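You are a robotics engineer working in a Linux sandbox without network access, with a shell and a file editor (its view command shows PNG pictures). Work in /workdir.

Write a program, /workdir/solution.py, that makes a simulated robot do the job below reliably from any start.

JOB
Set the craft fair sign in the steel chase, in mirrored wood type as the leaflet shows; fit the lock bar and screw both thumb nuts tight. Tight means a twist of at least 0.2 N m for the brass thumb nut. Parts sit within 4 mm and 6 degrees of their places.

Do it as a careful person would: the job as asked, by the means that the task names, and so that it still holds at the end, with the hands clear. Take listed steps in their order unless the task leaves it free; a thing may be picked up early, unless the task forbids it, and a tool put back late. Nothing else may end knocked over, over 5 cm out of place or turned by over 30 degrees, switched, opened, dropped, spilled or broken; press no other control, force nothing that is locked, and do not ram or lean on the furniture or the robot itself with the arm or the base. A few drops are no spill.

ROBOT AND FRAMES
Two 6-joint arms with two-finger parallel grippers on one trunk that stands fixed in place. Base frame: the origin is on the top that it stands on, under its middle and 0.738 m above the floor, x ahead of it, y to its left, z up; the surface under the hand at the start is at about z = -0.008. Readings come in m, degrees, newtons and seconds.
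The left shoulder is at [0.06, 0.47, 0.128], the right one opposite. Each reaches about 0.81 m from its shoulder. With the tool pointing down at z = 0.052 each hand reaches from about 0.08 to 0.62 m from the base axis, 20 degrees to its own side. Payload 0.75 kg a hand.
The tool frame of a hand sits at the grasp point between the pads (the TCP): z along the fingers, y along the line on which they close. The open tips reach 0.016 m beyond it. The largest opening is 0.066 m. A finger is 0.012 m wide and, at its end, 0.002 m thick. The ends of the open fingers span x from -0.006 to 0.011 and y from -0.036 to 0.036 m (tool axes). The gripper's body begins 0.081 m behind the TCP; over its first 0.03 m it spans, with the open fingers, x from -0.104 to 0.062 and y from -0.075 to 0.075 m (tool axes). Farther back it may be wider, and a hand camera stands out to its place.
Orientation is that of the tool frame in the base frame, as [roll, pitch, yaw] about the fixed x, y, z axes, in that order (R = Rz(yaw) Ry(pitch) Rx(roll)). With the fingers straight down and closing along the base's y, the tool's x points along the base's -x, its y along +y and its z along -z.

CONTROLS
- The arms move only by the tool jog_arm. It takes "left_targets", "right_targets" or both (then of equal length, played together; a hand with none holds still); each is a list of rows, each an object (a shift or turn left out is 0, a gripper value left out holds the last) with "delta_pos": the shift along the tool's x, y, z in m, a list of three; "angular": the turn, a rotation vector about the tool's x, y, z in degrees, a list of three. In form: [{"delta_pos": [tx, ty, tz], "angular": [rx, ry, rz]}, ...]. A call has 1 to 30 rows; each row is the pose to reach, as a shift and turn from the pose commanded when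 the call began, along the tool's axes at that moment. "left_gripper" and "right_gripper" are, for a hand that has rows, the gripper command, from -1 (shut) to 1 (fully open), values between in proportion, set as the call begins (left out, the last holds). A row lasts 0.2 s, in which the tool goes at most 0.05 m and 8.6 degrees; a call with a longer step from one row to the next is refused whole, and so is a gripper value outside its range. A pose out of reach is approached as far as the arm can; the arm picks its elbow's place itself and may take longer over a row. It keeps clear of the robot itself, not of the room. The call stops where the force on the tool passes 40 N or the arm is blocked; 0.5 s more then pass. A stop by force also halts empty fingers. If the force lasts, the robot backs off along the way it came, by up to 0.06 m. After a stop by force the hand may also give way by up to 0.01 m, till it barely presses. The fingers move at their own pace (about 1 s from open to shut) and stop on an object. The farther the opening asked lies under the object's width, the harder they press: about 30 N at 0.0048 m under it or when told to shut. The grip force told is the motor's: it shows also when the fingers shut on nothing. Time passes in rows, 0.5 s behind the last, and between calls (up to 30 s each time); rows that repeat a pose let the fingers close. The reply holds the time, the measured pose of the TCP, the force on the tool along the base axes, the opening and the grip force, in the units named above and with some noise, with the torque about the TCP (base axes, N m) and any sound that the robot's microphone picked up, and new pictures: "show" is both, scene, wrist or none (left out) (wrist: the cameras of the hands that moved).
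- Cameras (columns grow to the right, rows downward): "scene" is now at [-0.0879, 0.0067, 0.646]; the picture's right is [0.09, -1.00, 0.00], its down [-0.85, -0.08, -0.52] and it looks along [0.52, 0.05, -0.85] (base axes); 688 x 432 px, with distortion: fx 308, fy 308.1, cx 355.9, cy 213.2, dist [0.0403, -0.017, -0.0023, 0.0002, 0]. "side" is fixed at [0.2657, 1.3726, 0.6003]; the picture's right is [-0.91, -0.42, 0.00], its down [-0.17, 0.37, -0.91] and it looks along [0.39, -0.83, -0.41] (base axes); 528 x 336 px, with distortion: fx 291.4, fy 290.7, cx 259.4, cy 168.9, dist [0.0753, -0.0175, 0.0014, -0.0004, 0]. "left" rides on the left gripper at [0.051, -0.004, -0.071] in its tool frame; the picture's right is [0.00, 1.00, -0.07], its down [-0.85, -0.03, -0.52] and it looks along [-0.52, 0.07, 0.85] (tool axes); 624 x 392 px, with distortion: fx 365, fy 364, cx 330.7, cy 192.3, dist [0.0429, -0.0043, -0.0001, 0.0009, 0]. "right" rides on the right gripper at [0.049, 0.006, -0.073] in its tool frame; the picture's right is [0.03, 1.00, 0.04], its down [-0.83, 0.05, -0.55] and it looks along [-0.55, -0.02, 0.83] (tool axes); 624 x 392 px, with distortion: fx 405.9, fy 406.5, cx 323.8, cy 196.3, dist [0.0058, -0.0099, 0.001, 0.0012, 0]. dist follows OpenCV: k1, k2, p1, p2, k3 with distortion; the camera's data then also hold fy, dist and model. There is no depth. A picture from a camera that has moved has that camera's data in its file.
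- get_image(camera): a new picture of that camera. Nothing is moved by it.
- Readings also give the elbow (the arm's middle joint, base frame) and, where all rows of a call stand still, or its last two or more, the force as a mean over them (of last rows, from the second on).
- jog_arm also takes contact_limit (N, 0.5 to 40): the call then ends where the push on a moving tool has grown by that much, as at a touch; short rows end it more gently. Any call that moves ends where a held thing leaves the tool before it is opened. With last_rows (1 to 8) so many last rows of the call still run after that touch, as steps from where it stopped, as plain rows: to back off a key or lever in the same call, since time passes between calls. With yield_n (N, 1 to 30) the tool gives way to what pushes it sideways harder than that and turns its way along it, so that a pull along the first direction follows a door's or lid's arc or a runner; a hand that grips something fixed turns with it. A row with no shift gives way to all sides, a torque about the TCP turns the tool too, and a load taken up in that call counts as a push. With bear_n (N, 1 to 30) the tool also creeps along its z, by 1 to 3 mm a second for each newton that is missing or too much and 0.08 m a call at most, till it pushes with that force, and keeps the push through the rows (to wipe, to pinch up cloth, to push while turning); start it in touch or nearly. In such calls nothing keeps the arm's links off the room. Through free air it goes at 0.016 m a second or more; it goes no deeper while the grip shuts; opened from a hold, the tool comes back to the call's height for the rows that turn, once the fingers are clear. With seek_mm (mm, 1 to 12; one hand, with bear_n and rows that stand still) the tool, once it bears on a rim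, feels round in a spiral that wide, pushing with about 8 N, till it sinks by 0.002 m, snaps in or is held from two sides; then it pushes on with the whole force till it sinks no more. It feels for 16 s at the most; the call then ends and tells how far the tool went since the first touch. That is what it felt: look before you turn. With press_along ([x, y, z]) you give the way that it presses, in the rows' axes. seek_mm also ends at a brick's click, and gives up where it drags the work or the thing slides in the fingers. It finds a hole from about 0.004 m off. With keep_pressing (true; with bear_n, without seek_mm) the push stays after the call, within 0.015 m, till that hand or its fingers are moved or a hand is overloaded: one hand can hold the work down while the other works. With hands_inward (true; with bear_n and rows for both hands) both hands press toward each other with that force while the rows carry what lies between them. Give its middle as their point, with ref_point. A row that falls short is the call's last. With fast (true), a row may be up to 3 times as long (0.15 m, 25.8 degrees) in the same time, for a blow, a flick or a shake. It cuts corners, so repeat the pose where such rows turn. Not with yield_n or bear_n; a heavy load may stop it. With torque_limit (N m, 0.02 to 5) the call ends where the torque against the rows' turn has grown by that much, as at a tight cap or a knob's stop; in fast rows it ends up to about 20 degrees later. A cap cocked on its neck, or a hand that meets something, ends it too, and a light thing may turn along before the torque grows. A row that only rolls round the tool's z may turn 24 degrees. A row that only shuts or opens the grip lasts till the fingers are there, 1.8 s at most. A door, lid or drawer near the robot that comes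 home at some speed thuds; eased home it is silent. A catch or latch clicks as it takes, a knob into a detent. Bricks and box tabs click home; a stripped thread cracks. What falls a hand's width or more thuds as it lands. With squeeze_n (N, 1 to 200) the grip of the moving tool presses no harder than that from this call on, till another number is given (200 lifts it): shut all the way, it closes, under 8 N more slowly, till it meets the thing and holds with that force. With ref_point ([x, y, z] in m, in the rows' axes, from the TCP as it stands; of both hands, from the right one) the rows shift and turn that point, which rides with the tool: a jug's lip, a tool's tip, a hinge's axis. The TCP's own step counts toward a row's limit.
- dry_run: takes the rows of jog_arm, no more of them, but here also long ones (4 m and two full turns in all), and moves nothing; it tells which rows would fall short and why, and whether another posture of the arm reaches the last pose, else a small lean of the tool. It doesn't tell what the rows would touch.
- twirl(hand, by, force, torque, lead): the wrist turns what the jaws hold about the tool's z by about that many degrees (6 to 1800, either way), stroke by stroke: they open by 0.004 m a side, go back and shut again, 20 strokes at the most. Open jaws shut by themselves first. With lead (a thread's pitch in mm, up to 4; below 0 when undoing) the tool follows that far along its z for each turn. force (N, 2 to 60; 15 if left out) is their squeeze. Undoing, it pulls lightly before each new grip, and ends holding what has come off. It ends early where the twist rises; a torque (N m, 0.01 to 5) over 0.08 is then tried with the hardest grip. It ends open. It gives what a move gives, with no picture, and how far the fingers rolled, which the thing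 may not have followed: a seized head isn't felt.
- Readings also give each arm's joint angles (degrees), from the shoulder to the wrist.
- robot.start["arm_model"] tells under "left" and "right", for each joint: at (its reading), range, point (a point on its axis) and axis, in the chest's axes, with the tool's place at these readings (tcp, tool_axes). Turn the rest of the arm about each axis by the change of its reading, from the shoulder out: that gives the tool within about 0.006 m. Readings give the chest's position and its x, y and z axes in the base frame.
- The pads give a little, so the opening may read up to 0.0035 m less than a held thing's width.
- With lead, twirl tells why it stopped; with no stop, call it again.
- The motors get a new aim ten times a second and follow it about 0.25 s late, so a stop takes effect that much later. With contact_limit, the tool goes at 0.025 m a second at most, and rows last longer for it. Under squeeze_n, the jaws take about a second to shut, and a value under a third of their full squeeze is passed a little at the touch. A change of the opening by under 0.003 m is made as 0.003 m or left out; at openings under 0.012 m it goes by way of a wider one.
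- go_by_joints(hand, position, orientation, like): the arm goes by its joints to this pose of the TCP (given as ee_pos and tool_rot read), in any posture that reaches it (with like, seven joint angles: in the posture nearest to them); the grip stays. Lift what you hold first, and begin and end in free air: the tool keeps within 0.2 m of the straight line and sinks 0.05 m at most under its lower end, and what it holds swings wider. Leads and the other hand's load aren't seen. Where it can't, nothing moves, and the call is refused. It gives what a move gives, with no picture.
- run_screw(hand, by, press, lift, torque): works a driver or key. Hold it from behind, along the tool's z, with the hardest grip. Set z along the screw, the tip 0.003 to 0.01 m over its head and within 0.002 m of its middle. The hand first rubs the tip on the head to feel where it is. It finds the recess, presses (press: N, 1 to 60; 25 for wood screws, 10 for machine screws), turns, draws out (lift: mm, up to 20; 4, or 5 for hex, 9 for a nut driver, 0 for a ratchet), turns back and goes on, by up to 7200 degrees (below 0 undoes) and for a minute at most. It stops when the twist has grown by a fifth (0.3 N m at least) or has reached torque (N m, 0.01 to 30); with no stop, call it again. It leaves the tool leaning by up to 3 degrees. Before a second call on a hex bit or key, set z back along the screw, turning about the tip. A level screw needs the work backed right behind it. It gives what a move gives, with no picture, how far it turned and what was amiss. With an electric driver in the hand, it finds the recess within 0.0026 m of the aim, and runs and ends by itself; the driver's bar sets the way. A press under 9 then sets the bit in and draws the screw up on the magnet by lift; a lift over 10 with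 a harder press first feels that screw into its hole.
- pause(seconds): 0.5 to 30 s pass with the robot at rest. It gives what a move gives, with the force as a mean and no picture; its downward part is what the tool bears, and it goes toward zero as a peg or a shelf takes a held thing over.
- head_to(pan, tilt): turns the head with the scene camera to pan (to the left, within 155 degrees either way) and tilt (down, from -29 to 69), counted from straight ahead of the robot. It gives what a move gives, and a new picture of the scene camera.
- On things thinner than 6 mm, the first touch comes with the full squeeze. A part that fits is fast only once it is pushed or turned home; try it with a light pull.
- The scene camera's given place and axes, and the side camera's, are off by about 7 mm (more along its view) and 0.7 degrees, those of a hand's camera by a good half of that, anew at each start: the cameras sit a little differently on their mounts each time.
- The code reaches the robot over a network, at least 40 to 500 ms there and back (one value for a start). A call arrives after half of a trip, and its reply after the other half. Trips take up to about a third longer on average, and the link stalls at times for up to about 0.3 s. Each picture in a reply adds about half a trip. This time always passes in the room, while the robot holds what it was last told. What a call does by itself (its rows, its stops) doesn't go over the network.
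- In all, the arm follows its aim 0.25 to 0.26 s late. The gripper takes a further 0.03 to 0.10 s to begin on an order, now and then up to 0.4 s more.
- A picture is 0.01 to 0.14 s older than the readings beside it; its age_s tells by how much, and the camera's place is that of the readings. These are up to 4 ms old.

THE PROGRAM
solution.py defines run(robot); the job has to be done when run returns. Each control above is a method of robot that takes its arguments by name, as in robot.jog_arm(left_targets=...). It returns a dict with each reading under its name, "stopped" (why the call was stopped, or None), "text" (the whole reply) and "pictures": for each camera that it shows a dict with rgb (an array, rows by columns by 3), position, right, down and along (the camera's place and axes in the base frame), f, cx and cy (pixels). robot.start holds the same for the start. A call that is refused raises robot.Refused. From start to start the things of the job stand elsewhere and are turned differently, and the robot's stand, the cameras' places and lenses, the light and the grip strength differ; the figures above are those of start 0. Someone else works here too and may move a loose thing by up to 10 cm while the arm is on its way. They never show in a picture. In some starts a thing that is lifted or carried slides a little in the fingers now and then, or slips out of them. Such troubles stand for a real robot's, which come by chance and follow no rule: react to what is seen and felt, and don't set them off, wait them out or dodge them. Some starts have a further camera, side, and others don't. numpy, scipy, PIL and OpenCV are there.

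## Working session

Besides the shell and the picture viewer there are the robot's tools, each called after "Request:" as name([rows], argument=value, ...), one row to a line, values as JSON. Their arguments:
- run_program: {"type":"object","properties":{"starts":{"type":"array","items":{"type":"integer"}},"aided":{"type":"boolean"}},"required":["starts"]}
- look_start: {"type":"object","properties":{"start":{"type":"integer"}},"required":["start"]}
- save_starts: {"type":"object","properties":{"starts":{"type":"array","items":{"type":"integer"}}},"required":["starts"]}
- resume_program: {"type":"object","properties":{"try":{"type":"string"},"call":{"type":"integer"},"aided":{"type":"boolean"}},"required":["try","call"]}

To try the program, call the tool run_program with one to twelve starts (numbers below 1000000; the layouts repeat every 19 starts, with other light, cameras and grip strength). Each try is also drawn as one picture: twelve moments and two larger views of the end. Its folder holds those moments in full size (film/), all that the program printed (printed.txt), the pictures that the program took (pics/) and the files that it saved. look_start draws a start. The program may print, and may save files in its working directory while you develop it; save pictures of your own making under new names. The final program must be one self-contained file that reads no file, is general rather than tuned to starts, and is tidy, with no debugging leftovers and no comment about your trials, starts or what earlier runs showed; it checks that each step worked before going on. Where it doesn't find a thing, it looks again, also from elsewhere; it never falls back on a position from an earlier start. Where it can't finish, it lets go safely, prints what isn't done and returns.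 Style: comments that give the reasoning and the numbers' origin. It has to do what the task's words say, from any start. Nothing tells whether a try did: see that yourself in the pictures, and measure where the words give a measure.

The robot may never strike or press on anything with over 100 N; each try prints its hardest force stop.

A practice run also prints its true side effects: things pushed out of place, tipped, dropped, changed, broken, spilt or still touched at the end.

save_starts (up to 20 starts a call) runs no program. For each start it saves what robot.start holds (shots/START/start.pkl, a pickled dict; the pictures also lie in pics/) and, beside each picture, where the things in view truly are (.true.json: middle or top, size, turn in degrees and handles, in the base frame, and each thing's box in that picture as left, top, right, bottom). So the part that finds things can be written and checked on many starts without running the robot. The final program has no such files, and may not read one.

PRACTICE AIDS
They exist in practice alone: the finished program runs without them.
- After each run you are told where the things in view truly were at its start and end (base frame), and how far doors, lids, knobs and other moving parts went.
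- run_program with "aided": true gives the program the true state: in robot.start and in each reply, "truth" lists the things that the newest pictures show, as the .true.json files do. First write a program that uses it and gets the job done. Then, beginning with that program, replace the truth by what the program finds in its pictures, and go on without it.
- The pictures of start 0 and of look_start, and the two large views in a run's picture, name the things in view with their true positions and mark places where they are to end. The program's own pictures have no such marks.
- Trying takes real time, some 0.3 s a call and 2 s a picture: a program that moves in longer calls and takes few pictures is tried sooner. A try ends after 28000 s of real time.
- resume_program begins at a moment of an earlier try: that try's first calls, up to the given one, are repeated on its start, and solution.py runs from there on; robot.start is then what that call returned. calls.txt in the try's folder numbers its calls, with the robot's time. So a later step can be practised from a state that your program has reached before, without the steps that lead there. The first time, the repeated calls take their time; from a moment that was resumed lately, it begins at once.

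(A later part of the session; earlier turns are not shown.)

Request:
run_program(starts=[333001,333102,333203,333304,333405,333506,333607,333708,333809,333910,334011,334112])

```text
start 333001: the program ran to its end; ended at 1692 s after 676 calls; force stops 0; side effects: none; picture: runs/046_start333001/film.png
truly, at the start (base frame, m): steel type chase middle [0.295, 0.036, 0.022], turned -92.0 degrees; letter r block middle [0.292, -0.238, 0.017], turned -112.0 degrees; letter i block middle [0.298, 0.421, 0.017], turned 105.0 degrees; letter a block middle [0.401, -0.216, 0.017], turned -112.0 degrees; letter f block middle [0.41, 0.352, 0.017], turned -82.0 degrees; flower block middle [0.259, 0.447, 0.017], turned -69.0 degrees; letter t block middle [0.225, 0.383, 0.017], turned 46.0 degrees; letter f block middle [0.154, -0.06, 0.011], turned -91.0 degrees; letter a block middle [0.29, -0.356, 0.017], turned -85.0 degrees; letter r block middle [0.361, -0.326, 0.017], turned -106.0 degrees; letter c block middle [0.298, 0.301, 0.017], turned 88.0 degrees; lock bar middle [0.213, 0.041, 0.011], turned 92.0 degrees; brass thumb nut middle [0.416, -0.084, 0.013], turned 40.0 degrees; brass thumb nut middle [0.466, 0.125, 0.013], turned -126.0 degrees; blue work board middle [0.339, 0.035, 0.0], turned -92.0 degrees; typesetting leaflet middle [0.636, 0.024, 0.126], turned -92.0 degrees
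truly, at the end (base frame, m): steel type chase middle [0.294, 0.036, 0.022], turned -92.0 degrees; letter r block middle [0.302, 0.147, 0.026], turned -92.0 degrees; letter i block middle [0.301, 0.127, 0.026], turned 88.0 degrees; letter a block middle [0.301, 0.106, 0.026], turned -92.0 degrees; letter f block middle [0.297, 0.005, 0.026], turned -92.0 degrees; flower block middle [0.299, 0.054, 0.026], turned -92.0 degrees; letter t block middle [0.298, 0.027, 0.026], turned -92.0 degrees; letter f block middle [0.3, 0.081, 0.026], turned -92.0 degrees; letter a block middle [0.297, -0.02, 0.026], turned -92.0 degrees; letter r block middle [0.296, -0.048, 0.026], turned -92.0 degrees; letter c block middle [0.295, -0.075, 0.026], turned -92.0 degrees; lock bar middle [0.27, 0.037, 0.021], turned 88.0 degrees; brass thumb nut middle [0.264, -0.128, 0.034], turned -175.0 degrees; brass thumb nut middle [0.275, 0.202, 0.034], turned -161.0 degrees; purple t-shirt middle [0.297, -0.503, 0.026], its own corners (two of the hem, then the upper outer ends) [[0.21, -0.509, -0.005], [0.284, -0.497, -0.005], [0.34, -0.604, -0.005], [0.24, -0.426, -0.005]], the middle of its top edge [0.384, -0.532, -0.005], 21% lying open; yellow round brick middle [0.259, 0.416, -0.183], turned 88.0 degrees
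The sign is set, the lock bar is on and both thumb nuts are tight.

start 333102: the program ran to its end; ended at 1533 s after 607 calls; force stops 0; side effects: none; picture: runs/046_start333102/film.png
truly, at the start (base frame, m): steel type chase middle [0.286, 0.115, 0.025], turned -91.0 degrees; letter r block middle [0.383, -0.156, 0.02], turned -123.0 degrees; letter i block middle [0.267, 0.494, 0.02], turned 153.0 degrees; letter a block middle [0.181, -0.254, 0.02], turned -141.0 degrees; letter f block middle [0.423, 0.313, 0.02], turned -94.0 degrees; flower block middle [0.253, 0.341, 0.02], turned -70.0 degrees; letter t block middle [0.147, 0.293, 0.008], turned 146.0 degrees; letter f block middle [0.376, -0.21, 0.02], turned -107.0 degrees; letter a block middle [0.286, 0.433, 0.02], turned -139.0 degrees; letter r block middle [0.184, -0.154, 0.02], turned 130.0 degrees; letter c block middle [0.267, -0.108, 0.02], turned 123.0 degrees; lock bar middle [0.211, 0.094, 0.015], turned 91.0 degrees; brass thumb nut middle [0.378, 0.06, 0.017], turned 95.0 degrees; brass thumb nut middle [0.398, 0.145, 0.017], turned 84.0 degrees; blue work board middle [0.346, 0.095, 0.003], turned -90.0 degrees; typesetting leaflet middle [0.632, 0.098, 0.129], turned -90.0 degrees
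truly, at the end (base frame, m): steel type chase middle [0.286, 0.115, 0.025], turned -91.0 degrees; letter r block middle [0.292, 0.228, 0.03], turned -91.0 degrees; letter i block middle [0.291, 0.208, 0.03], turned 89.0 degrees; letter a block middle [0.29, 0.058, 0.03], turned -91.0 degrees; letter f block middle [0.291, 0.161, 0.03], turned -91.0 degrees; flower block middle [0.29, 0.134, 0.03], turned -91.0 degrees; letter t block middle [0.29, 0.106, 0.03], turned -91.0 degrees; letter f block middle [0.29, 0.083, 0.03], turned -91.0 degrees; letter a block middle [0.291, 0.186, 0.03], turned -91.0 degrees; letter r block middle [0.289, 0.029, 0.03], turned -91.0 degrees; letter c block middle [0.289, 0.003, 0.03], turned -91.0 degrees; lock bar middle [0.261, 0.116, 0.024], turned 89.0 degrees; brass thumb nut middle [0.259, -0.054, 0.038], turned 90.0 degrees; brass thumb nut middle [0.263, 0.284, 0.038], turned -97.0 degrees; purple t-shirt middle [0.322, -0.469, 0.029], its own corners (two of the hem, then the upper outer ends) [[0.235, -0.478, -0.002], [0.309, -0.464, -0.002], [0.369, -0.568, -0.002], [0.263, -0.395, -0.002]], the middle of its top edge [0.41, -0.495, -0.002], 21% lying open; blue work board middle [0.346, 0.095, 0.003], turned -90.0 degrees
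The sign is set, the lock bar is on and both thumb nuts are tight.

start 333203: the program ran to its end; ended at 1347 s after 575 calls; force stops 0; side effects: none; picture: runs/046_start333203/film.png
truly, at the start (base frame, m): steel type chase middle [0.293, 0.107, 0.019], turned -95.0 degrees; letter r block middle [0.242, -0.282, 0.014], turned -111.0 degrees; letter i block middle [0.227, 0.447, 0.014], turned 150.0 degrees; letter a block middle [0.252, 0.325, 0.014], turned 113.0 degrees; letter f block middle [0.289, 0.483, 0.014], turned -124.0 degrees; flower block middle [0.127, -0.255, 0.002], turned -179.0 degrees; letter t block middle [0.463, 0.319, 0.014], turned -149.0 degrees; letter f block middle [0.302, -0.243, 0.014], turned 4.0 degrees; letter a block middle [0.29, -0.303, 0.014], turned 163.0 degrees; letter r block middle [0.157, -0.16, 0.014], turned 175.0 degrees; letter c block middle [0.285, 0.404, 0.014], turned 121.0 degrees; lock bar middle [0.205, 0.084, 0.009], turned 88.0 degrees; brass thumb nut middle [0.452, 0.265, 0.011], turned -48.0 degrees; brass thumb nut middle [0.44, -0.063, 0.011], turned 66.0 degrees; blue work board middle [0.339, 0.077, -0.002], turned -93.0 degrees; typesetting leaflet middle [0.652, 0.093, 0.124], turned -93.0 degrees
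truly, at the end (base frame, m): steel type chase middle [0.293, 0.107, 0.019], turned -95.0 degrees; letter r block middle [0.289, 0.023, 0.024], turned -95.0 degrees; letter i block middle [0.305, 0.195, 0.024], turned -95.0 degrees; letter a block middle [0.303, 0.174, 0.024], turned -95.0 degrees; letter f block middle [0.301, 0.15, 0.024], turned -95.0 degrees; flower block middle [0.299, 0.124, 0.024], turned -95.0 degrees; letter t block middle [0.296, 0.096, 0.024], turned -95.0 degrees; letter f block middle [0.294, 0.075, 0.024], turned -95.0 degrees; letter a block middle [0.292, 0.05, 0.024], turned -95.0 degrees; letter r block middle [0.307, 0.214, 0.024], turned -95.0 degrees; letter c block middle [0.287, -0.002, 0.024], turned -95.0 degrees; lock bar middle [0.269, 0.109, 0.018], turned 85.0 degrees; brass thumb nut middle [0.284, 0.269, 0.032], turned 8.0 degrees; brass thumb nut middle [0.254, -0.051, 0.032], turned 175.0 degrees; purple t-shirt middle [0.282, -0.485, 0.024], its own corners (two of the hem, then the upper outer ends) [[0.194, -0.489, -0.007], [0.269, -0.479, -0.007], [0.323, -0.587, -0.007], [0.227, -0.407, -0.007]], the middle of its top edge [0.368, -0.516, -0.007], 21% lying open; blue work board middle [0.339, 0.077, -0.002], turned -93.0 degrees
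The sign is set, the lock bar is on and both thumb nuts are tight.

start 333304: the program ran to its end; ended at 1698 s after 677 calls; force stops 0; side effects: none; picture: runs/046_start333304/film.png
truly, at the start (base frame, m): steel type chase middle [0.329, 0.097, 0.027], turned -93.0 degrees; letter r block middle [0.295, -0.231, 0.022], turned 12.0 degrees; letter i block middle [0.197, 0.501, 0.022], turned 80.0 degrees; letter a block middle [0.241, -0.318, 0.022], turned 53.0 degrees; letter f block middle [0.361, 0.499, 0.022], turned -91.0 degrees; flower block middle [0.348, -0.228, 0.022], turned 149.0 degrees; letter t block middle [0.189, 0.306, 0.022], turned -36.0 degrees; letter f block middle [0.314, 0.469, 0.022], turned 82.0 degrees; letter a block middle [0.251, 0.412, 0.022], turned -145.0 degrees; letter r block middle [0.163, -0.202, 0.012], turned -126.0 degrees; letter c block middle [0.378, -0.295, 0.022], turned 44.0 degrees; lock bar middle [0.226, 0.097, 0.017], turned 93.0 degrees; brass thumb nut middle [0.436, -0.073, 0.019], turned -91.0 degrees; brass thumb nut middle [0.463, 0.095, 0.019], turned 165.0 degrees; blue work board middle [0.361, 0.101, 0.005], turned -88.0 degrees; typesetting leaflet middle [0.654, 0.088, 0.132], turned -91.0 degrees
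truly, at the end (base frame, m): steel type chase middle [0.329, 0.097, 0.027], turned -93.0 degrees; letter r block middle [0.339, 0.206, 0.032], turned -93.0 degrees; letter i block middle [0.338, 0.186, 0.032], turned -93.0 degrees; letter a block middle [0.33, 0.041, 0.032], turned -93.0 degrees; letter f block middle [0.331, 0.066, 0.032], turned -93.0 degrees; flower block middle [0.334, 0.115, 0.032], turned 87.0 degrees; letter t block middle [0.332, 0.087, 0.032], turned -93.0 degrees; letter f block middle [0.335, 0.141, 0.032], turned -93.0 degrees; letter a block middle [0.337, 0.165, 0.032], turned -93.0 degrees; letter r block middle [0.328, 0.014, 0.032], turned -93.0 degrees; letter c block middle [0.327, -0.012, 0.032], turned -93.0 degrees; lock bar middle [0.304, 0.098, 0.026], turned 87.0 degrees; brass thumb nut middle [0.295, -0.065, 0.039], turned 43.0 degrees; brass thumb nut middle [0.313, 0.261, 0.039], turned 131.0 degrees; purple t-shirt middle [0.352, -0.463, 0.031], its own corners (two of the hem, then the upper outer ends) [[0.265, -0.475, 0.0], [0.339, -0.459, 0.0], [0.402, -0.561, 0.0], [0.291, -0.39, 0.0]], the middle of its top edge [0.441, -0.486, 0.001], 21% lying open; blue work board middle [0.361, 0.101, 0.005], turned -88.0 degrees
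The sign is set, the lock bar is on and both thumb nuts are tight.

start 333405: the program ran to its end; ended at 1928 s after 760 calls; force stops 0; side effects: none; picture: runs/046_start333405/film.png
truly, at the start (base frame, m): steel type chase middle [0.321, 0.029, 0.025], turned -93.0 degrees; letter r block middle [0.384, -0.285, 0.021], turned 126.0 degrees; letter i block middle [0.292, 0.392, 0.021], turned 136.0 degrees; letter a block middle [0.146, -0.143, 0.012], turned 59.0 degrees; letter f block middle [0.363, 0.422, 0.021], turned -171.0 degrees; flower block middle [0.324, -0.239, 0.021], turned 5.0 degrees; letter t block middle [0.195, 0.321, 0.021], turned 133.0 degrees; letter f block middle [0.236, -0.276, 0.021], turned -111.0 degrees; letter a block middle [0.156, 0.257, 0.009], turned -70.0 degrees; letter r block middle [0.215, -0.319, 0.021], turned 145.0 degrees; letter c block middle [0.299, 0.297, 0.021], turned 175.0 degrees; lock bar middle [0.232, 0.047, 0.015], turned 94.0 degrees; brass thumb nut middle [0.467, -0.058, 0.017], turned 144.0 degrees; brass thumb nut middle [0.452, 0.07, 0.017], turned 51.0 degrees; blue work board middle [0.353, 0.05, 0.004], turned -92.0 degrees; typesetting leaflet middle [0.648, 0.042, 0.13], turned -91.0 degrees
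truly, at the end (base frame, m): steel type chase middle [0.321, 0.028, 0.025], turned -93.0 degrees; letter r block middle [0.33, 0.137, 0.03], turned -93.0 degrees; letter i block middle [0.329, 0.117, 0.03], turned 87.0 degrees; letter a block middle [0.322, -0.027, 0.03], turned -93.0 degrees; letter f block middle [0.327, 0.072, 0.03], turned -93.0 degrees; flower block middle [0.326, 0.046, 0.03], turned 87.0 degrees; letter t block middle [0.324, 0.019, 0.03], turned -93.0 degrees; letter f block middle [0.323, -0.003, 0.03], turned -93.0 degrees; letter a block middle [0.328, 0.097, 0.03], turned -93.0 degrees; letter r block middle [0.321, -0.055, 0.03], turned -93.0 degrees; letter c block middle [0.32, -0.082, 0.03], turned -92.0 degrees; lock bar middle [0.297, 0.03, 0.025], turned 88.0 degrees; brass thumb nut middle [0.289, -0.133, 0.038], turned 134.0 degrees; brass thumb nut middle [0.304, 0.192, 0.038], turned -26.0 degrees; purple t-shirt middle [0.308, -0.513, 0.03], its own corners (two of the hem, then the upper outer ends) [[0.221, -0.519, -0.001], [0.295, -0.508, -0.001], [0.351, -0.614, -0.001], [0.251, -0.437, -0.001]], the middle of its top edge [0.395, -0.542, 0.0], 21% lying open; yellow round brick middle [0.276, 0.447, -0.178], turned 91.0 degrees
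The sign is set, the lock bar is on and both thumb nuts are tight.

start 333506: the program ran to its end; ended at 1394 s after 571 calls; force stops 0; side effects: none; picture: runs/046_start333506/film.png
truly, at the start (base frame, m): steel type chase middle [0.32, 0.082, 0.024], turned -87.0 degrees; letter r block middle [0.369, -0.314, 0.019], turned -24.0 degrees; letter i block middle [0.214, 0.395, 0.019], turned 88.0 degrees; letter a block middle [0.28, -0.23, 0.019], turned 118.0 degrees; letter f block middle [0.404, 0.4, 0.019], turned 51.0 degrees; flower block middle [0.452, -0.254, 0.019], turned 79.0 degrees; letter t block middle [0.313, -0.153, 0.019], turned -154.0 degrees; letter f block middle [0.291, 0.3, 0.019], turned 75.0 degrees; letter a block middle [0.381, -0.153, 0.019], turned -101.0 degrees; letter r block middle [0.228, 0.3, 0.019], turned -66.0 degrees; letter c block middle [0.287, 0.353, 0.019], turned 108.0 degrees; lock bar middle [0.234, 0.067, 0.013], turned 96.0 degrees; brass thumb nut middle [0.386, 0.312, 0.015], turned -55.0 degrees; brass thumb nut middle [0.405, 0.163, 0.015], turned 107.0 degrees; blue work board middle [0.364, 0.084, 0.001], turned -87.0 degrees; typesetting leaflet middle [0.678, 0.103, 0.128], turned -88.0 degrees
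truly, at the end (base frame, m): steel type chase middle [0.32, 0.082, 0.024], turned -87.0 degrees; letter r block middle [0.328, -0.004, 0.029], turned -87.0 degrees; letter i block middle [0.32, 0.177, 0.029], turned -87.0 degrees; letter a block middle [0.327, 0.024, 0.029], turned -87.0 degrees; letter f block middle [0.326, 0.05, 0.029], turned -87.0 degrees; flower block middle [0.324, 0.102, 0.029], turned 93.0 degrees; letter t block middle [0.325, 0.073, 0.029], turned -87.0 degrees; letter f block middle [0.322, 0.129, 0.029], turned -87.0 degrees; letter a block middle [0.321, 0.155, 0.029], turned -87.0 degrees; letter r block middle [0.319, 0.198, 0.029], turned -87.0 degrees; letter c block middle [0.33, -0.033, 0.029], turned -87.0 degrees; lock bar middle [0.295, 0.081, 0.023], turned 93.0 degrees; brass thumb nut middle [0.287, 0.252, 0.037], turned -88.0 degrees; brass thumb nut middle [0.302, -0.09, 0.037], turned -104.0 degrees; purple t-shirt middle [0.372, -0.485, 0.028], its own corners (two of the hem, then the upper outer ends) [[0.285, -0.499, -0.003], [0.359, -0.481, -0.003], [0.424, -0.582, -0.004], [0.309, -0.414, -0.004]], the middle of its top edge [0.461, -0.506, -0.003], 21% lying open; blue work board middle [0.364, 0.084, 0.001], turned -87.0 degrees
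The sign is set, the lock bar is on and both thumb nuts are tight.

start 333607: the program ran to its end; ended at 1376 s after 613 calls; force stops 0; side effects: none; picture: runs/046_start333607/film.png
truly, at the start (base frame, m): steel type chase middle [0.323, 0.083, 0.027], turned 86.0 degrees; letter r block middle [0.397, -0.177, 0.022], turned 127.0 degrees; letter i block middle [0.317, 0.313, 0.022], turned -90.0 degrees; letter a block middle [0.236, -0.125, 0.022], turned -151.0 degrees; letter f block middle [0.39, 0.424, 0.022], turned -37.0 degrees; flower block middle [0.213, -0.238, 0.022], turned 177.0 degrees; letter t block middle [0.26, 0.478, 0.022], turned 13.0 degrees; letter f block middle [0.319, -0.325, 0.022], turned -58.0 degrees; letter a block middle [0.395, -0.282, 0.022], turned 8.0 degrees; letter r block middle [0.359, 0.499, 0.022], turned -109.0 degrees; letter c block middle [0.199, 0.306, 0.01], turned -150.0 degrees; lock bar middle [0.246, 0.106, 0.017], turned 88.0 degrees; brass thumb nut middle [0.433, -0.08, 0.019], turned 168.0 degrees; brass thumb nut middle [0.453, 0.129, 0.019], turned -14.0 degrees; purple t-shirt middle [0.324, -0.474, 0.031], its own corners (two of the hem, then the upper outer ends) [[0.236, -0.479, 0.0], [0.311, -0.469, 0.0], [0.366, -0.575, 0.0], [0.268, -0.397, 0.0]], the middle of its top edge [0.41, -0.504, 0.0], 21% lying open; blue work board middle [0.381, 0.1, 0.005], turned -93.0 degrees
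truly, at the end (base frame, m): steel type chase middle [0.323, 0.083, 0.027], turned 86.0 degrees; letter r block middle [0.312, -0.031, 0.032], turned 86.0 degrees; letter i block middle [0.313, -0.008, 0.032], turned -94.0 degrees; letter a block middle [0.315, 0.014, 0.032], turned 86.0 degrees; letter f block middle [0.321, 0.117, 0.032], turned 86.0 degrees; flower block middle [0.318, 0.067, 0.032], turned -94.0 degrees; letter t block middle [0.32, 0.095, 0.032], turned 86.0 degrees; letter f block middle [0.316, 0.039, 0.032], turned 86.0 degrees; letter a block middle [0.323, 0.143, 0.032], turned 86.0 degrees; letter r block middle [0.325, 0.172, 0.032], turned 86.0 degrees; letter c block middle [0.327, 0.198, 0.032], turned 86.0 degrees; lock bar middle [0.349, 0.082, 0.026], turned 86.0 degrees; brass thumb nut middle [0.337, -0.088, 0.04], turned 48.0 degrees; brass thumb nut middle [0.36, 0.251, 0.04], turned -49.0 degrees; purple t-shirt middle [0.324, -0.474, 0.031], its own corners (two of the hem, then the upper outer ends) [[0.236, -0.479, 0.0], [0.311, -0.469, 0.0], [0.366, -0.575, 0.0], [0.268, -0.397, 0.0]], the middle of its top edge [0.41, -0.504, 0.0], 21% lying open; blue work board middle [0.381, 0.1, 0.005], turned -93.0 degrees
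The sign is set, the lock bar is on and both thumb nuts are tight.

start 333708: the program ran to its end; ended at 1467 s after 584 calls; force stops 0; side effects: none; picture: runs/046_start333708/film.png
truly, at the start (base frame, m): steel type chase middle [0.328, 0.039, 0.023], turned -96.0 degrees; letter r block middle [0.339, -0.314, 0.018], turned 142.0 degrees; letter i block middle [0.303, 0.457, 0.018], turned 32.0 degrees; letter a block middle [0.194, -0.262, 0.018], turned -173.0 degrees; letter f block middle [0.532, 0.269, 0.018], turned 41.0 degrees; flower block middle [0.196, -0.365, 0.018], turned -106.0 degrees; letter t block middle [0.163, 0.25, 0.006], turned 21.0 degrees; letter f block middle [0.231, -0.311, 0.018], turned 19.0 degrees; letter a block middle [0.365, 0.272, 0.018], turned 30.0 degrees; letter r block middle [0.314, -0.361, 0.018], turned 7.0 degrees; letter c block middle [0.273, 0.277, 0.018], turned 170.0 degrees; lock bar middle [0.249, 0.029, 0.013], turned 83.0 degrees; brass thumb nut middle [0.481, -0.067, 0.015], turned -167.0 degrees; brass thumb nut middle [0.43, 0.073, 0.015], turned 57.0 degrees; blue work board middle [0.371, 0.035, 0.001], turned -96.0 degrees; typesetting leaflet middle [0.686, 0.079, 0.128], turned -99.0 degrees
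truly, at the end (base frame, m): steel type chase middle [0.328, 0.04, 0.023], turned -96.0 degrees; letter r block middle [0.343, 0.15, 0.028], turned -96.0 degrees; letter i block middle [0.34, 0.13, 0.028], turned 84.0 degrees; letter a block middle [0.326, -0.016, 0.028], turned -96.0 degrees; letter f block middle [0.336, 0.084, 0.028], turned -96.0 degrees; flower block middle [0.334, 0.058, 0.028], turned 84.0 degrees; letter t block middle [0.331, 0.031, 0.028], turned -96.0 degrees; letter f block middle [0.329, 0.009, 0.028], turned -96.0 degrees; letter a block middle [0.338, 0.109, 0.028], turned -96.0 degrees; letter r block middle [0.324, -0.044, 0.028], turned -96.0 degrees; letter c block middle [0.321, -0.071, 0.028], turned -96.0 degrees; lock bar middle [0.303, 0.042, 0.023], turned 84.0 degrees; brass thumb nut middle [0.287, -0.122, 0.036], turned -61.0 degrees; brass thumb nut middle [0.319, 0.207, 0.036], turned 43.0 degrees; purple t-shirt middle [0.282, -0.527, 0.028], its own corners (two of the hem, then the upper outer ends) [[0.194, -0.526, -0.003], [0.269, -0.521, -0.003], [0.317, -0.631, -0.004], [0.231, -0.446, -0.004]], the middle of its top edge [0.366, -0.563, -0.003], 21% lying open
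The sign is set, the lock bar is on and both thumb nuts are tight.

start 333809: the program ran to its end; ended at 1232 s after 491 calls; force stops 0; side effects: none; picture: runs/046_start333809/film.png
truly, at the start (base frame, m): steel type chase middle [0.354, 0.076, 0.019], turned -92.0 degrees; letter r block middle [0.233, 0.44, 0.014], turned 107.0 degrees; letter i block middle [0.355, 0.424, 0.014], turned 83.0 degrees; letter a block middle [0.265, -0.209, 0.014], turned 64.0 degrees; letter f block middle [0.321, 0.304, 0.014], turned -129.0 degrees; flower block middle [0.23, -0.279, 0.014], turned -22.0 degrees; letter t block middle [0.465, 0.304, 0.014], turned 58.0 degrees; letter f block middle [0.368, -0.336, 0.014], turned -108.0 degrees; letter a block middle [0.243, 0.37, 0.014], turned 105.0 degrees; letter r block middle [0.195, -0.139, 0.014], turned -40.0 degrees; letter c block middle [0.279, -0.306, 0.014], turned -80.0 degrees; lock bar middle [0.233, 0.077, 0.009], turned 90.0 degrees; brass thumb nut middle [0.483, -0.028, 0.011], turned -57.0 degrees; brass thumb nut middle [0.472, 0.257, 0.011], turned -162.0 degrees; blue work board middle [0.368, 0.074, -0.003], turned -91.0 degrees; typesetting leaflet middle [0.658, 0.138, 0.123], turned -91.0 degrees
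truly, at the end (base frame, m): steel type chase middle [0.354, 0.076, 0.019], turned -92.0 degrees; letter r block middle [0.364, 0.19, 0.024], turned -92.0 degrees; letter i block middle [0.363, 0.17, 0.024], turned 88.0 degrees; letter a block middle [0.356, 0.018, 0.024], turned -92.0 degrees; letter f block middle [0.361, 0.122, 0.024], turned -92.0 degrees; flower block middle [0.359, 0.095, 0.024], turned -92.0 degrees; letter t block middle [0.358, 0.066, 0.024], turned -92.0 degrees; letter f block middle [0.357, 0.043, 0.024], turned -92.0 degrees; letter a block middle [0.362, 0.148, 0.024], turned -92.0 degrees; letter r block middle [0.355, -0.011, 0.024], turned -92.0 degrees; letter c block middle [0.354, -0.038, 0.024], turned -92.0 degrees; lock bar middle [0.328, 0.076, 0.019], turned 88.0 degrees; brass thumb nut middle [0.321, -0.094, 0.032], turned 29.0 degrees; brass thumb nut middle [0.336, 0.248, 0.032], turned 163.0 degrees; purple t-shirt middle [0.329, -0.489, 0.023], its own corners (two of the hem, then the upper outer ends) [[0.242, -0.496, -0.008], [0.316, -0.484, -0.008], [0.374, -0.589, -0.008], [0.272, -0.413, -0.008]], the middle of its top edge [0.417, -0.517, -0.008], 21% lying open; blue work board middle [0.368, 0.074, -0.003], turned -91.0 degrees
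The sign is set, the lock bar is on and both thumb nuts are tight.

start 333910: the program ran to its end; ended at 1235 s after 544 calls; force stops 0; side effects: none; picture: runs/046_start333910/film.png
truly, at the start (base frame, m): steel type chase middle [0.317, 0.069, 0.018], turned -91.0 degrees; letter r block middle [0.304, 0.354, 0.014], turned -48.0 degrees; letter i block middle [0.23, 0.475, 0.014], turned -144.0 degrees; letter a block middle [0.302, -0.167, 0.014], turned -71.0 degrees; letter f block middle [0.397, 0.376, 0.014], turned -174.0 degrees; flower block middle [0.399, -0.156, 0.014], turned -19.0 degrees; letter t block middle [0.236, 0.283, 0.014], turned -80.0 degrees; letter f block middle [0.28, -0.258, 0.014], turned 0.0 degrees; letter a block middle [0.297, 0.47, 0.014], turned -75.0 degrees; letter r block middle [0.377, -0.255, 0.014], turned 78.0 degrees; letter c block middle [0.325, -0.322, 0.014], turned 92.0 degrees; lock bar middle [0.218, -0.019, 0.008], turned -91.0 degrees; brass thumb nut middle [0.501, 0.189, 0.01], turned 70.0 degrees; brass thumb nut middle [0.46, 0.021, 0.01], turned 100.0 degrees; blue work board middle [0.361, 0.068, -0.003], turned -91.0 degrees; typesetting leaflet middle [0.66, 0.023, 0.123], turned -92.0 degrees
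truly, at the end (base frame, m): steel type chase middle [0.317, 0.069, 0.018], turned -91.0 degrees; letter r block middle [0.324, 0.178, 0.023], turned -91.0 degrees; letter i block middle [0.323, 0.158, 0.023], turned -91.0 degrees; letter a block middle [0.323, 0.138, 0.023], turned -91.0 degrees; letter f block middle [0.322, 0.113, 0.023], turned -91.0 degrees; flower block middle [0.322, 0.087, 0.023], turned -91.0 degrees; letter t block middle [0.321, 0.06, 0.023], turned -91.0 degrees; letter f block middle [0.321, 0.038, 0.023], turned -91.0 degrees; letter a block middle [0.32, 0.013, 0.023], turned -91.0 degrees; letter r block middle [0.32, -0.014, 0.023], turned -91.0 degrees; letter c block middle [0.319, -0.04, 0.023], turned -91.0 degrees; lock bar middle [0.293, 0.069, 0.018], turned -91.0 degrees; brass thumb nut middle [0.296, 0.233, 0.031], turned -125.0 degrees; brass thumb nut middle [0.29, -0.094, 0.031], turned -12.0 degrees; purple t-shirt middle [0.324, -0.496, 0.023], its own corners (two of the hem, then the upper outer ends) [[0.237, -0.502, -0.008], [0.311, -0.49, -0.008], [0.369, -0.595, -0.008], [0.266, -0.419, -0.008]], the middle of its top edge [0.411, -0.523, -0.008], 21% lying open; blue work board middle [0.361, 0.068, -0.003], turned -91.0 degrees
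The sign is set, the lock bar is on and both thumb nuts are tight.

start 334011: the program ran to its end; ended at 1555 s after 677 calls; force stops 0; side effects: none; picture: runs/046_start334011/film.png
truly, at the start (base frame, m): steel type chase middle [0.324, 0.176, 0.024], turned -94.0 degrees; letter r block middle [0.352, -0.18, 0.019], turned 86.0 degrees; letter i block middle [0.215, 0.567, 0.019], turned -150.0 degrees; letter a block middle [0.399, -0.202, 0.019], turned 158.0 degrees; letter f block middle [0.329, 0.547, 0.019], turned -79.0 degrees; flower block middle [0.327, -0.284, 0.015], turned 16.0 degrees; letter t block middle [0.234, -0.255, 0.019], turned -76.0 degrees; letter f block middle [0.271, 0.425, 0.019], turned -174.0 degrees; letter a block middle [0.213, 0.495, 0.019], turned 1.0 degrees; letter r block middle [0.308, -0.09, 0.019], turned 33.0 degrees; letter c block middle [0.207, 0.43, 0.019], turned 87.0 degrees; lock bar middle [0.175, 0.155, 0.006], turned -90.0 degrees; brass thumb nut middle [0.504, 0.108, 0.015], turned -137.0 degrees; brass thumb nut middle [0.46, -0.031, 0.015], turned -68.0 degrees; blue work board middle [0.367, 0.158, 0.001], turned -90.0 degrees; purple t-shirt middle [0.341, -0.406, 0.028], its own corners (two of the hem, then the upper outer ends) [[0.254, -0.415, -0.004], [0.328, -0.401, -0.003], [0.387, -0.505, -0.004], [0.282, -0.331, -0.004]], the middle of its top edge [0.429, -0.432, -0.003], 21% lying open
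truly, at the end (base frame, m): steel type chase middle [0.325, 0.176, 0.024], turned -94.0 degrees; letter r block middle [0.323, 0.089, 0.029], turned -94.0 degrees; letter i block middle [0.335, 0.27, 0.029], turned -94.0 degrees; letter a block middle [0.325, 0.118, 0.029], turned -94.0 degrees; letter f block middle [0.327, 0.144, 0.029], turned -94.0 degrees; flower block middle [0.33, 0.195, 0.029], turned 86.0 degrees; letter t block middle [0.328, 0.167, 0.029], turned -94.0 degrees; letter f block middle [0.332, 0.222, 0.029], turned -94.0 degrees; letter a block middle [0.334, 0.248, 0.029], turned -94.0 degrees; letter r block middle [0.337, 0.291, 0.029], turned -94.0 degrees; letter c block middle [0.321, 0.061, 0.029], turned -94.0 degrees; lock bar middle [0.3, 0.178, 0.023], turned 86.0 degrees; brass thumb nut middle [0.311, 0.349, 0.037], turned 12.0 degrees; brass thumb nut middle [0.287, 0.007, 0.037], turned -67.0 degrees; purple t-shirt middle [0.341, -0.405, 0.026], its own corners (two of the hem, then the upper outer ends) [[0.254, -0.415, -0.004], [0.328, -0.401, -0.003], [0.387, -0.504, -0.004], [0.282, -0.331, -0.004]], the middle of its top edge [0.428, -0.431, -0.003], 21% lying open; blue work board middle [0.367, 0.158, 0.001], turned -90.0 degrees
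The sign is set, the lock bar is on and both thumb nuts are tight.

start 334112: the program ran to its end; ended at 1570 s after 574 calls; force stops 0; side effects: none; picture: runs/046_start334112/film.png
truly, at the start (base frame, m): steel type chase middle [0.322, 0.145, 0.027], turned -95.0 degrees; letter r block middle [0.285, 0.362, 0.023], turned 115.0 degrees; letter i block middle [0.22, 0.422, 0.023], turned -34.0 degrees; letter a block middle [0.272, -0.164, 0.023], turned 160.0 degrees; letter f block middle [0.435, 0.456, 0.023], turned 110.0 degrees; flower block middle [0.39, -0.131, 0.023], turned 72.0 degrees; letter t block middle [0.273, -0.237, 0.023], turned -118.0 degrees; letter f block middle [0.35, -0.248, 0.023], turned -121.0 degrees; letter a block middle [0.339, 0.532, 0.023], turned 38.0 degrees; letter r block middle [0.154, -0.065, 0.013], turned -133.0 degrees; letter c block middle [0.226, 0.512, 0.023], turned 147.0 degrees; lock bar middle [0.231, 0.136, 0.017], turned 85.0 degrees; brass thumb nut middle [0.427, 0.184, 0.019], turned 76.0 degrees; brass thumb nut middle [0.456, -0.023, 0.019], turned -151.0 degrees; blue work board middle [0.353, 0.144, 0.006], turned -92.0 degrees; purple t-shirt middle [0.31, -0.419, 0.032], its own corners (two of the hem, then the upper outer ends) [[0.222, -0.425, 0.001], [0.297, -0.413, 0.001], [0.353, -0.519, 0.001], [0.253, -0.342, 0.001]], the middle of its top edge [0.397, -0.447, 0.002], 21% lying open
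truly, at the end (base frame, m): steel type chase middle [0.322, 0.145, 0.027], turned -95.0 degrees; letter r block middle [0.335, 0.251, 0.032], turned -95.0 degrees; letter i block middle [0.333, 0.232, 0.032], turned 85.0 degrees; letter a block middle [0.321, 0.091, 0.032], turned -95.0 degrees; letter f block middle [0.329, 0.188, 0.032], turned -95.0 degrees; flower block middle [0.327, 0.162, 0.032], turned 85.0 degrees; letter t block middle [0.325, 0.136, 0.032], turned -95.0 degrees; letter f block middle [0.323, 0.115, 0.032], turned -95.0 degrees; letter a block middle [0.331, 0.212, 0.032], turned -95.0 degrees; letter r block middle [0.319, 0.064, 0.032], turned -95.0 degrees; letter c block middle [0.317, 0.038, 0.032], turned -95.0 degrees; lock bar middle [0.298, 0.147, 0.027], turned 85.0 degrees; brass thumb nut middle [0.311, 0.306, 0.04], turned 122.0 degrees; brass thumb nut middle [0.285, -0.011, 0.04], turned 11.0 degrees; purple t-shirt middle [0.31, -0.419, 0.032], its own corners (two of the hem, then the upper outer ends) [[0.222, -0.425, 0.001], [0.297, -0.413, 0.001], [0.353, -0.519, 0.001], [0.253, -0.342, 0.001]], the middle of its top edge [0.397, -0.447, 0.002], 21% lying open; blue work board middle [0.353, 0.144, 0.006], turned -92.0 degrees
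The sign is set, the lock bar is on and both thumb nuts are tight.
```

```bash
cd /workdir && ls && grep -n "cramped" -n src/*.py && cat build.sh && ls src dev && ls -d runs/* 2>/dev/null | tail -20
```

```text
build.sh
dev
exp
lay.py
mont.py
pics
runs
shots
solution.py
src
start0
v
src/72_handle.py:61:        cramped = max(0, 12 - min(map(joint_room, joints)))
src/72_handle.py:62:        return angle(self.tool[:3, 2], -Z) + cramped + abs(joints[0] - self.arm.joints).max() / 60
src/72_handle.py:120:        if cramped := not move.possible(bench, move.tool):
src/72_handle.py:125:            ways.append((2000 * cramped + 1000 + abs(tilt), move, part.pose[:3, :3]))
src/72_handle.py:132:                ways.append((2000 * cramped + cost, move, aligned(part.pose, up, Z)[:3, :3]))
#!/bin/bash
# build.sh [extra files]: joins src/*.py (and development files) into solution.py; without extras, lines ending in #DEV are dropped
cd /workdir
python3 - "$@" <<'PY'
import glob,sys
parts=[open(f).read().strip('\n') for f in sorted(glob.glob('src/*.py'))+sys.argv[1:]]
t='\n\n\n'.join(parts)+'\n'
if len(sys.argv)==1: t=''.join(l for l in t.splitlines(True) if not l.rstrip().endswith('#DEV'))
open('solution.py','w').write(t)
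PY
python3 -c "import ast;ast.parse(open('/workdir/solution.py').read())" && wc -l solution.py
dev:
cmdlog.py
ed.py
jlog.py
lib.py
mkstate.py
ov.py
ov2.py
ov3.py
peaks.py
pulls.py
rec.py
show.py
state.py
sum.sh
t.py
t_bar.py
t_ch.py
t_cover.py
t_dry.py
t_f.py
t_find.py
t_flip.py
t_glyph.py
t_h.py
t_hard.py
t_heldnut.py
t_lead.py
t_line.py
t_loc.py
t_monte.py
t_n2.py
t_n3.py
t_n4.py
t_nut.py
t_nuts.py
t_nutzoom.py
t_onstud.py
t_plan.py
t_pull.py
t_recall.py
t_rim.py
t_seat.py
t_seat2.py
t_seat3.py
t_seat4.py
t_seat5.py
t_survey.py
t_tmp.py
t_why.py
t_why2.py
t_why3.py
t_why4.py
tr.py
x.py

src:
00_header.py
10_geometry.py
20_kinematics.py
30_view.py
40_locate.py
50_parts.py
55_find.py
60_arm.py
65_bench.py
70_shop.py
72_handle.py
75_type.py
80_bar.py
85_nuts.py
90_run.py
runs/045_start57017
runs/045_start57018
runs/045_start57019
runs/045_start640211
runs/045_start640777
runs/045_start641303
runs/045_start641950
runs/045_start642424
runs/046_start333001
runs/046_start333102
runs/046_start333203
runs/046_start333304
runs/046_start333405
runs/046_start333506
runs/046_start333607
runs/046_start333708
runs/046_start333809
runs/046_start333910
runs/046_start334011
runs/046_start334112
```

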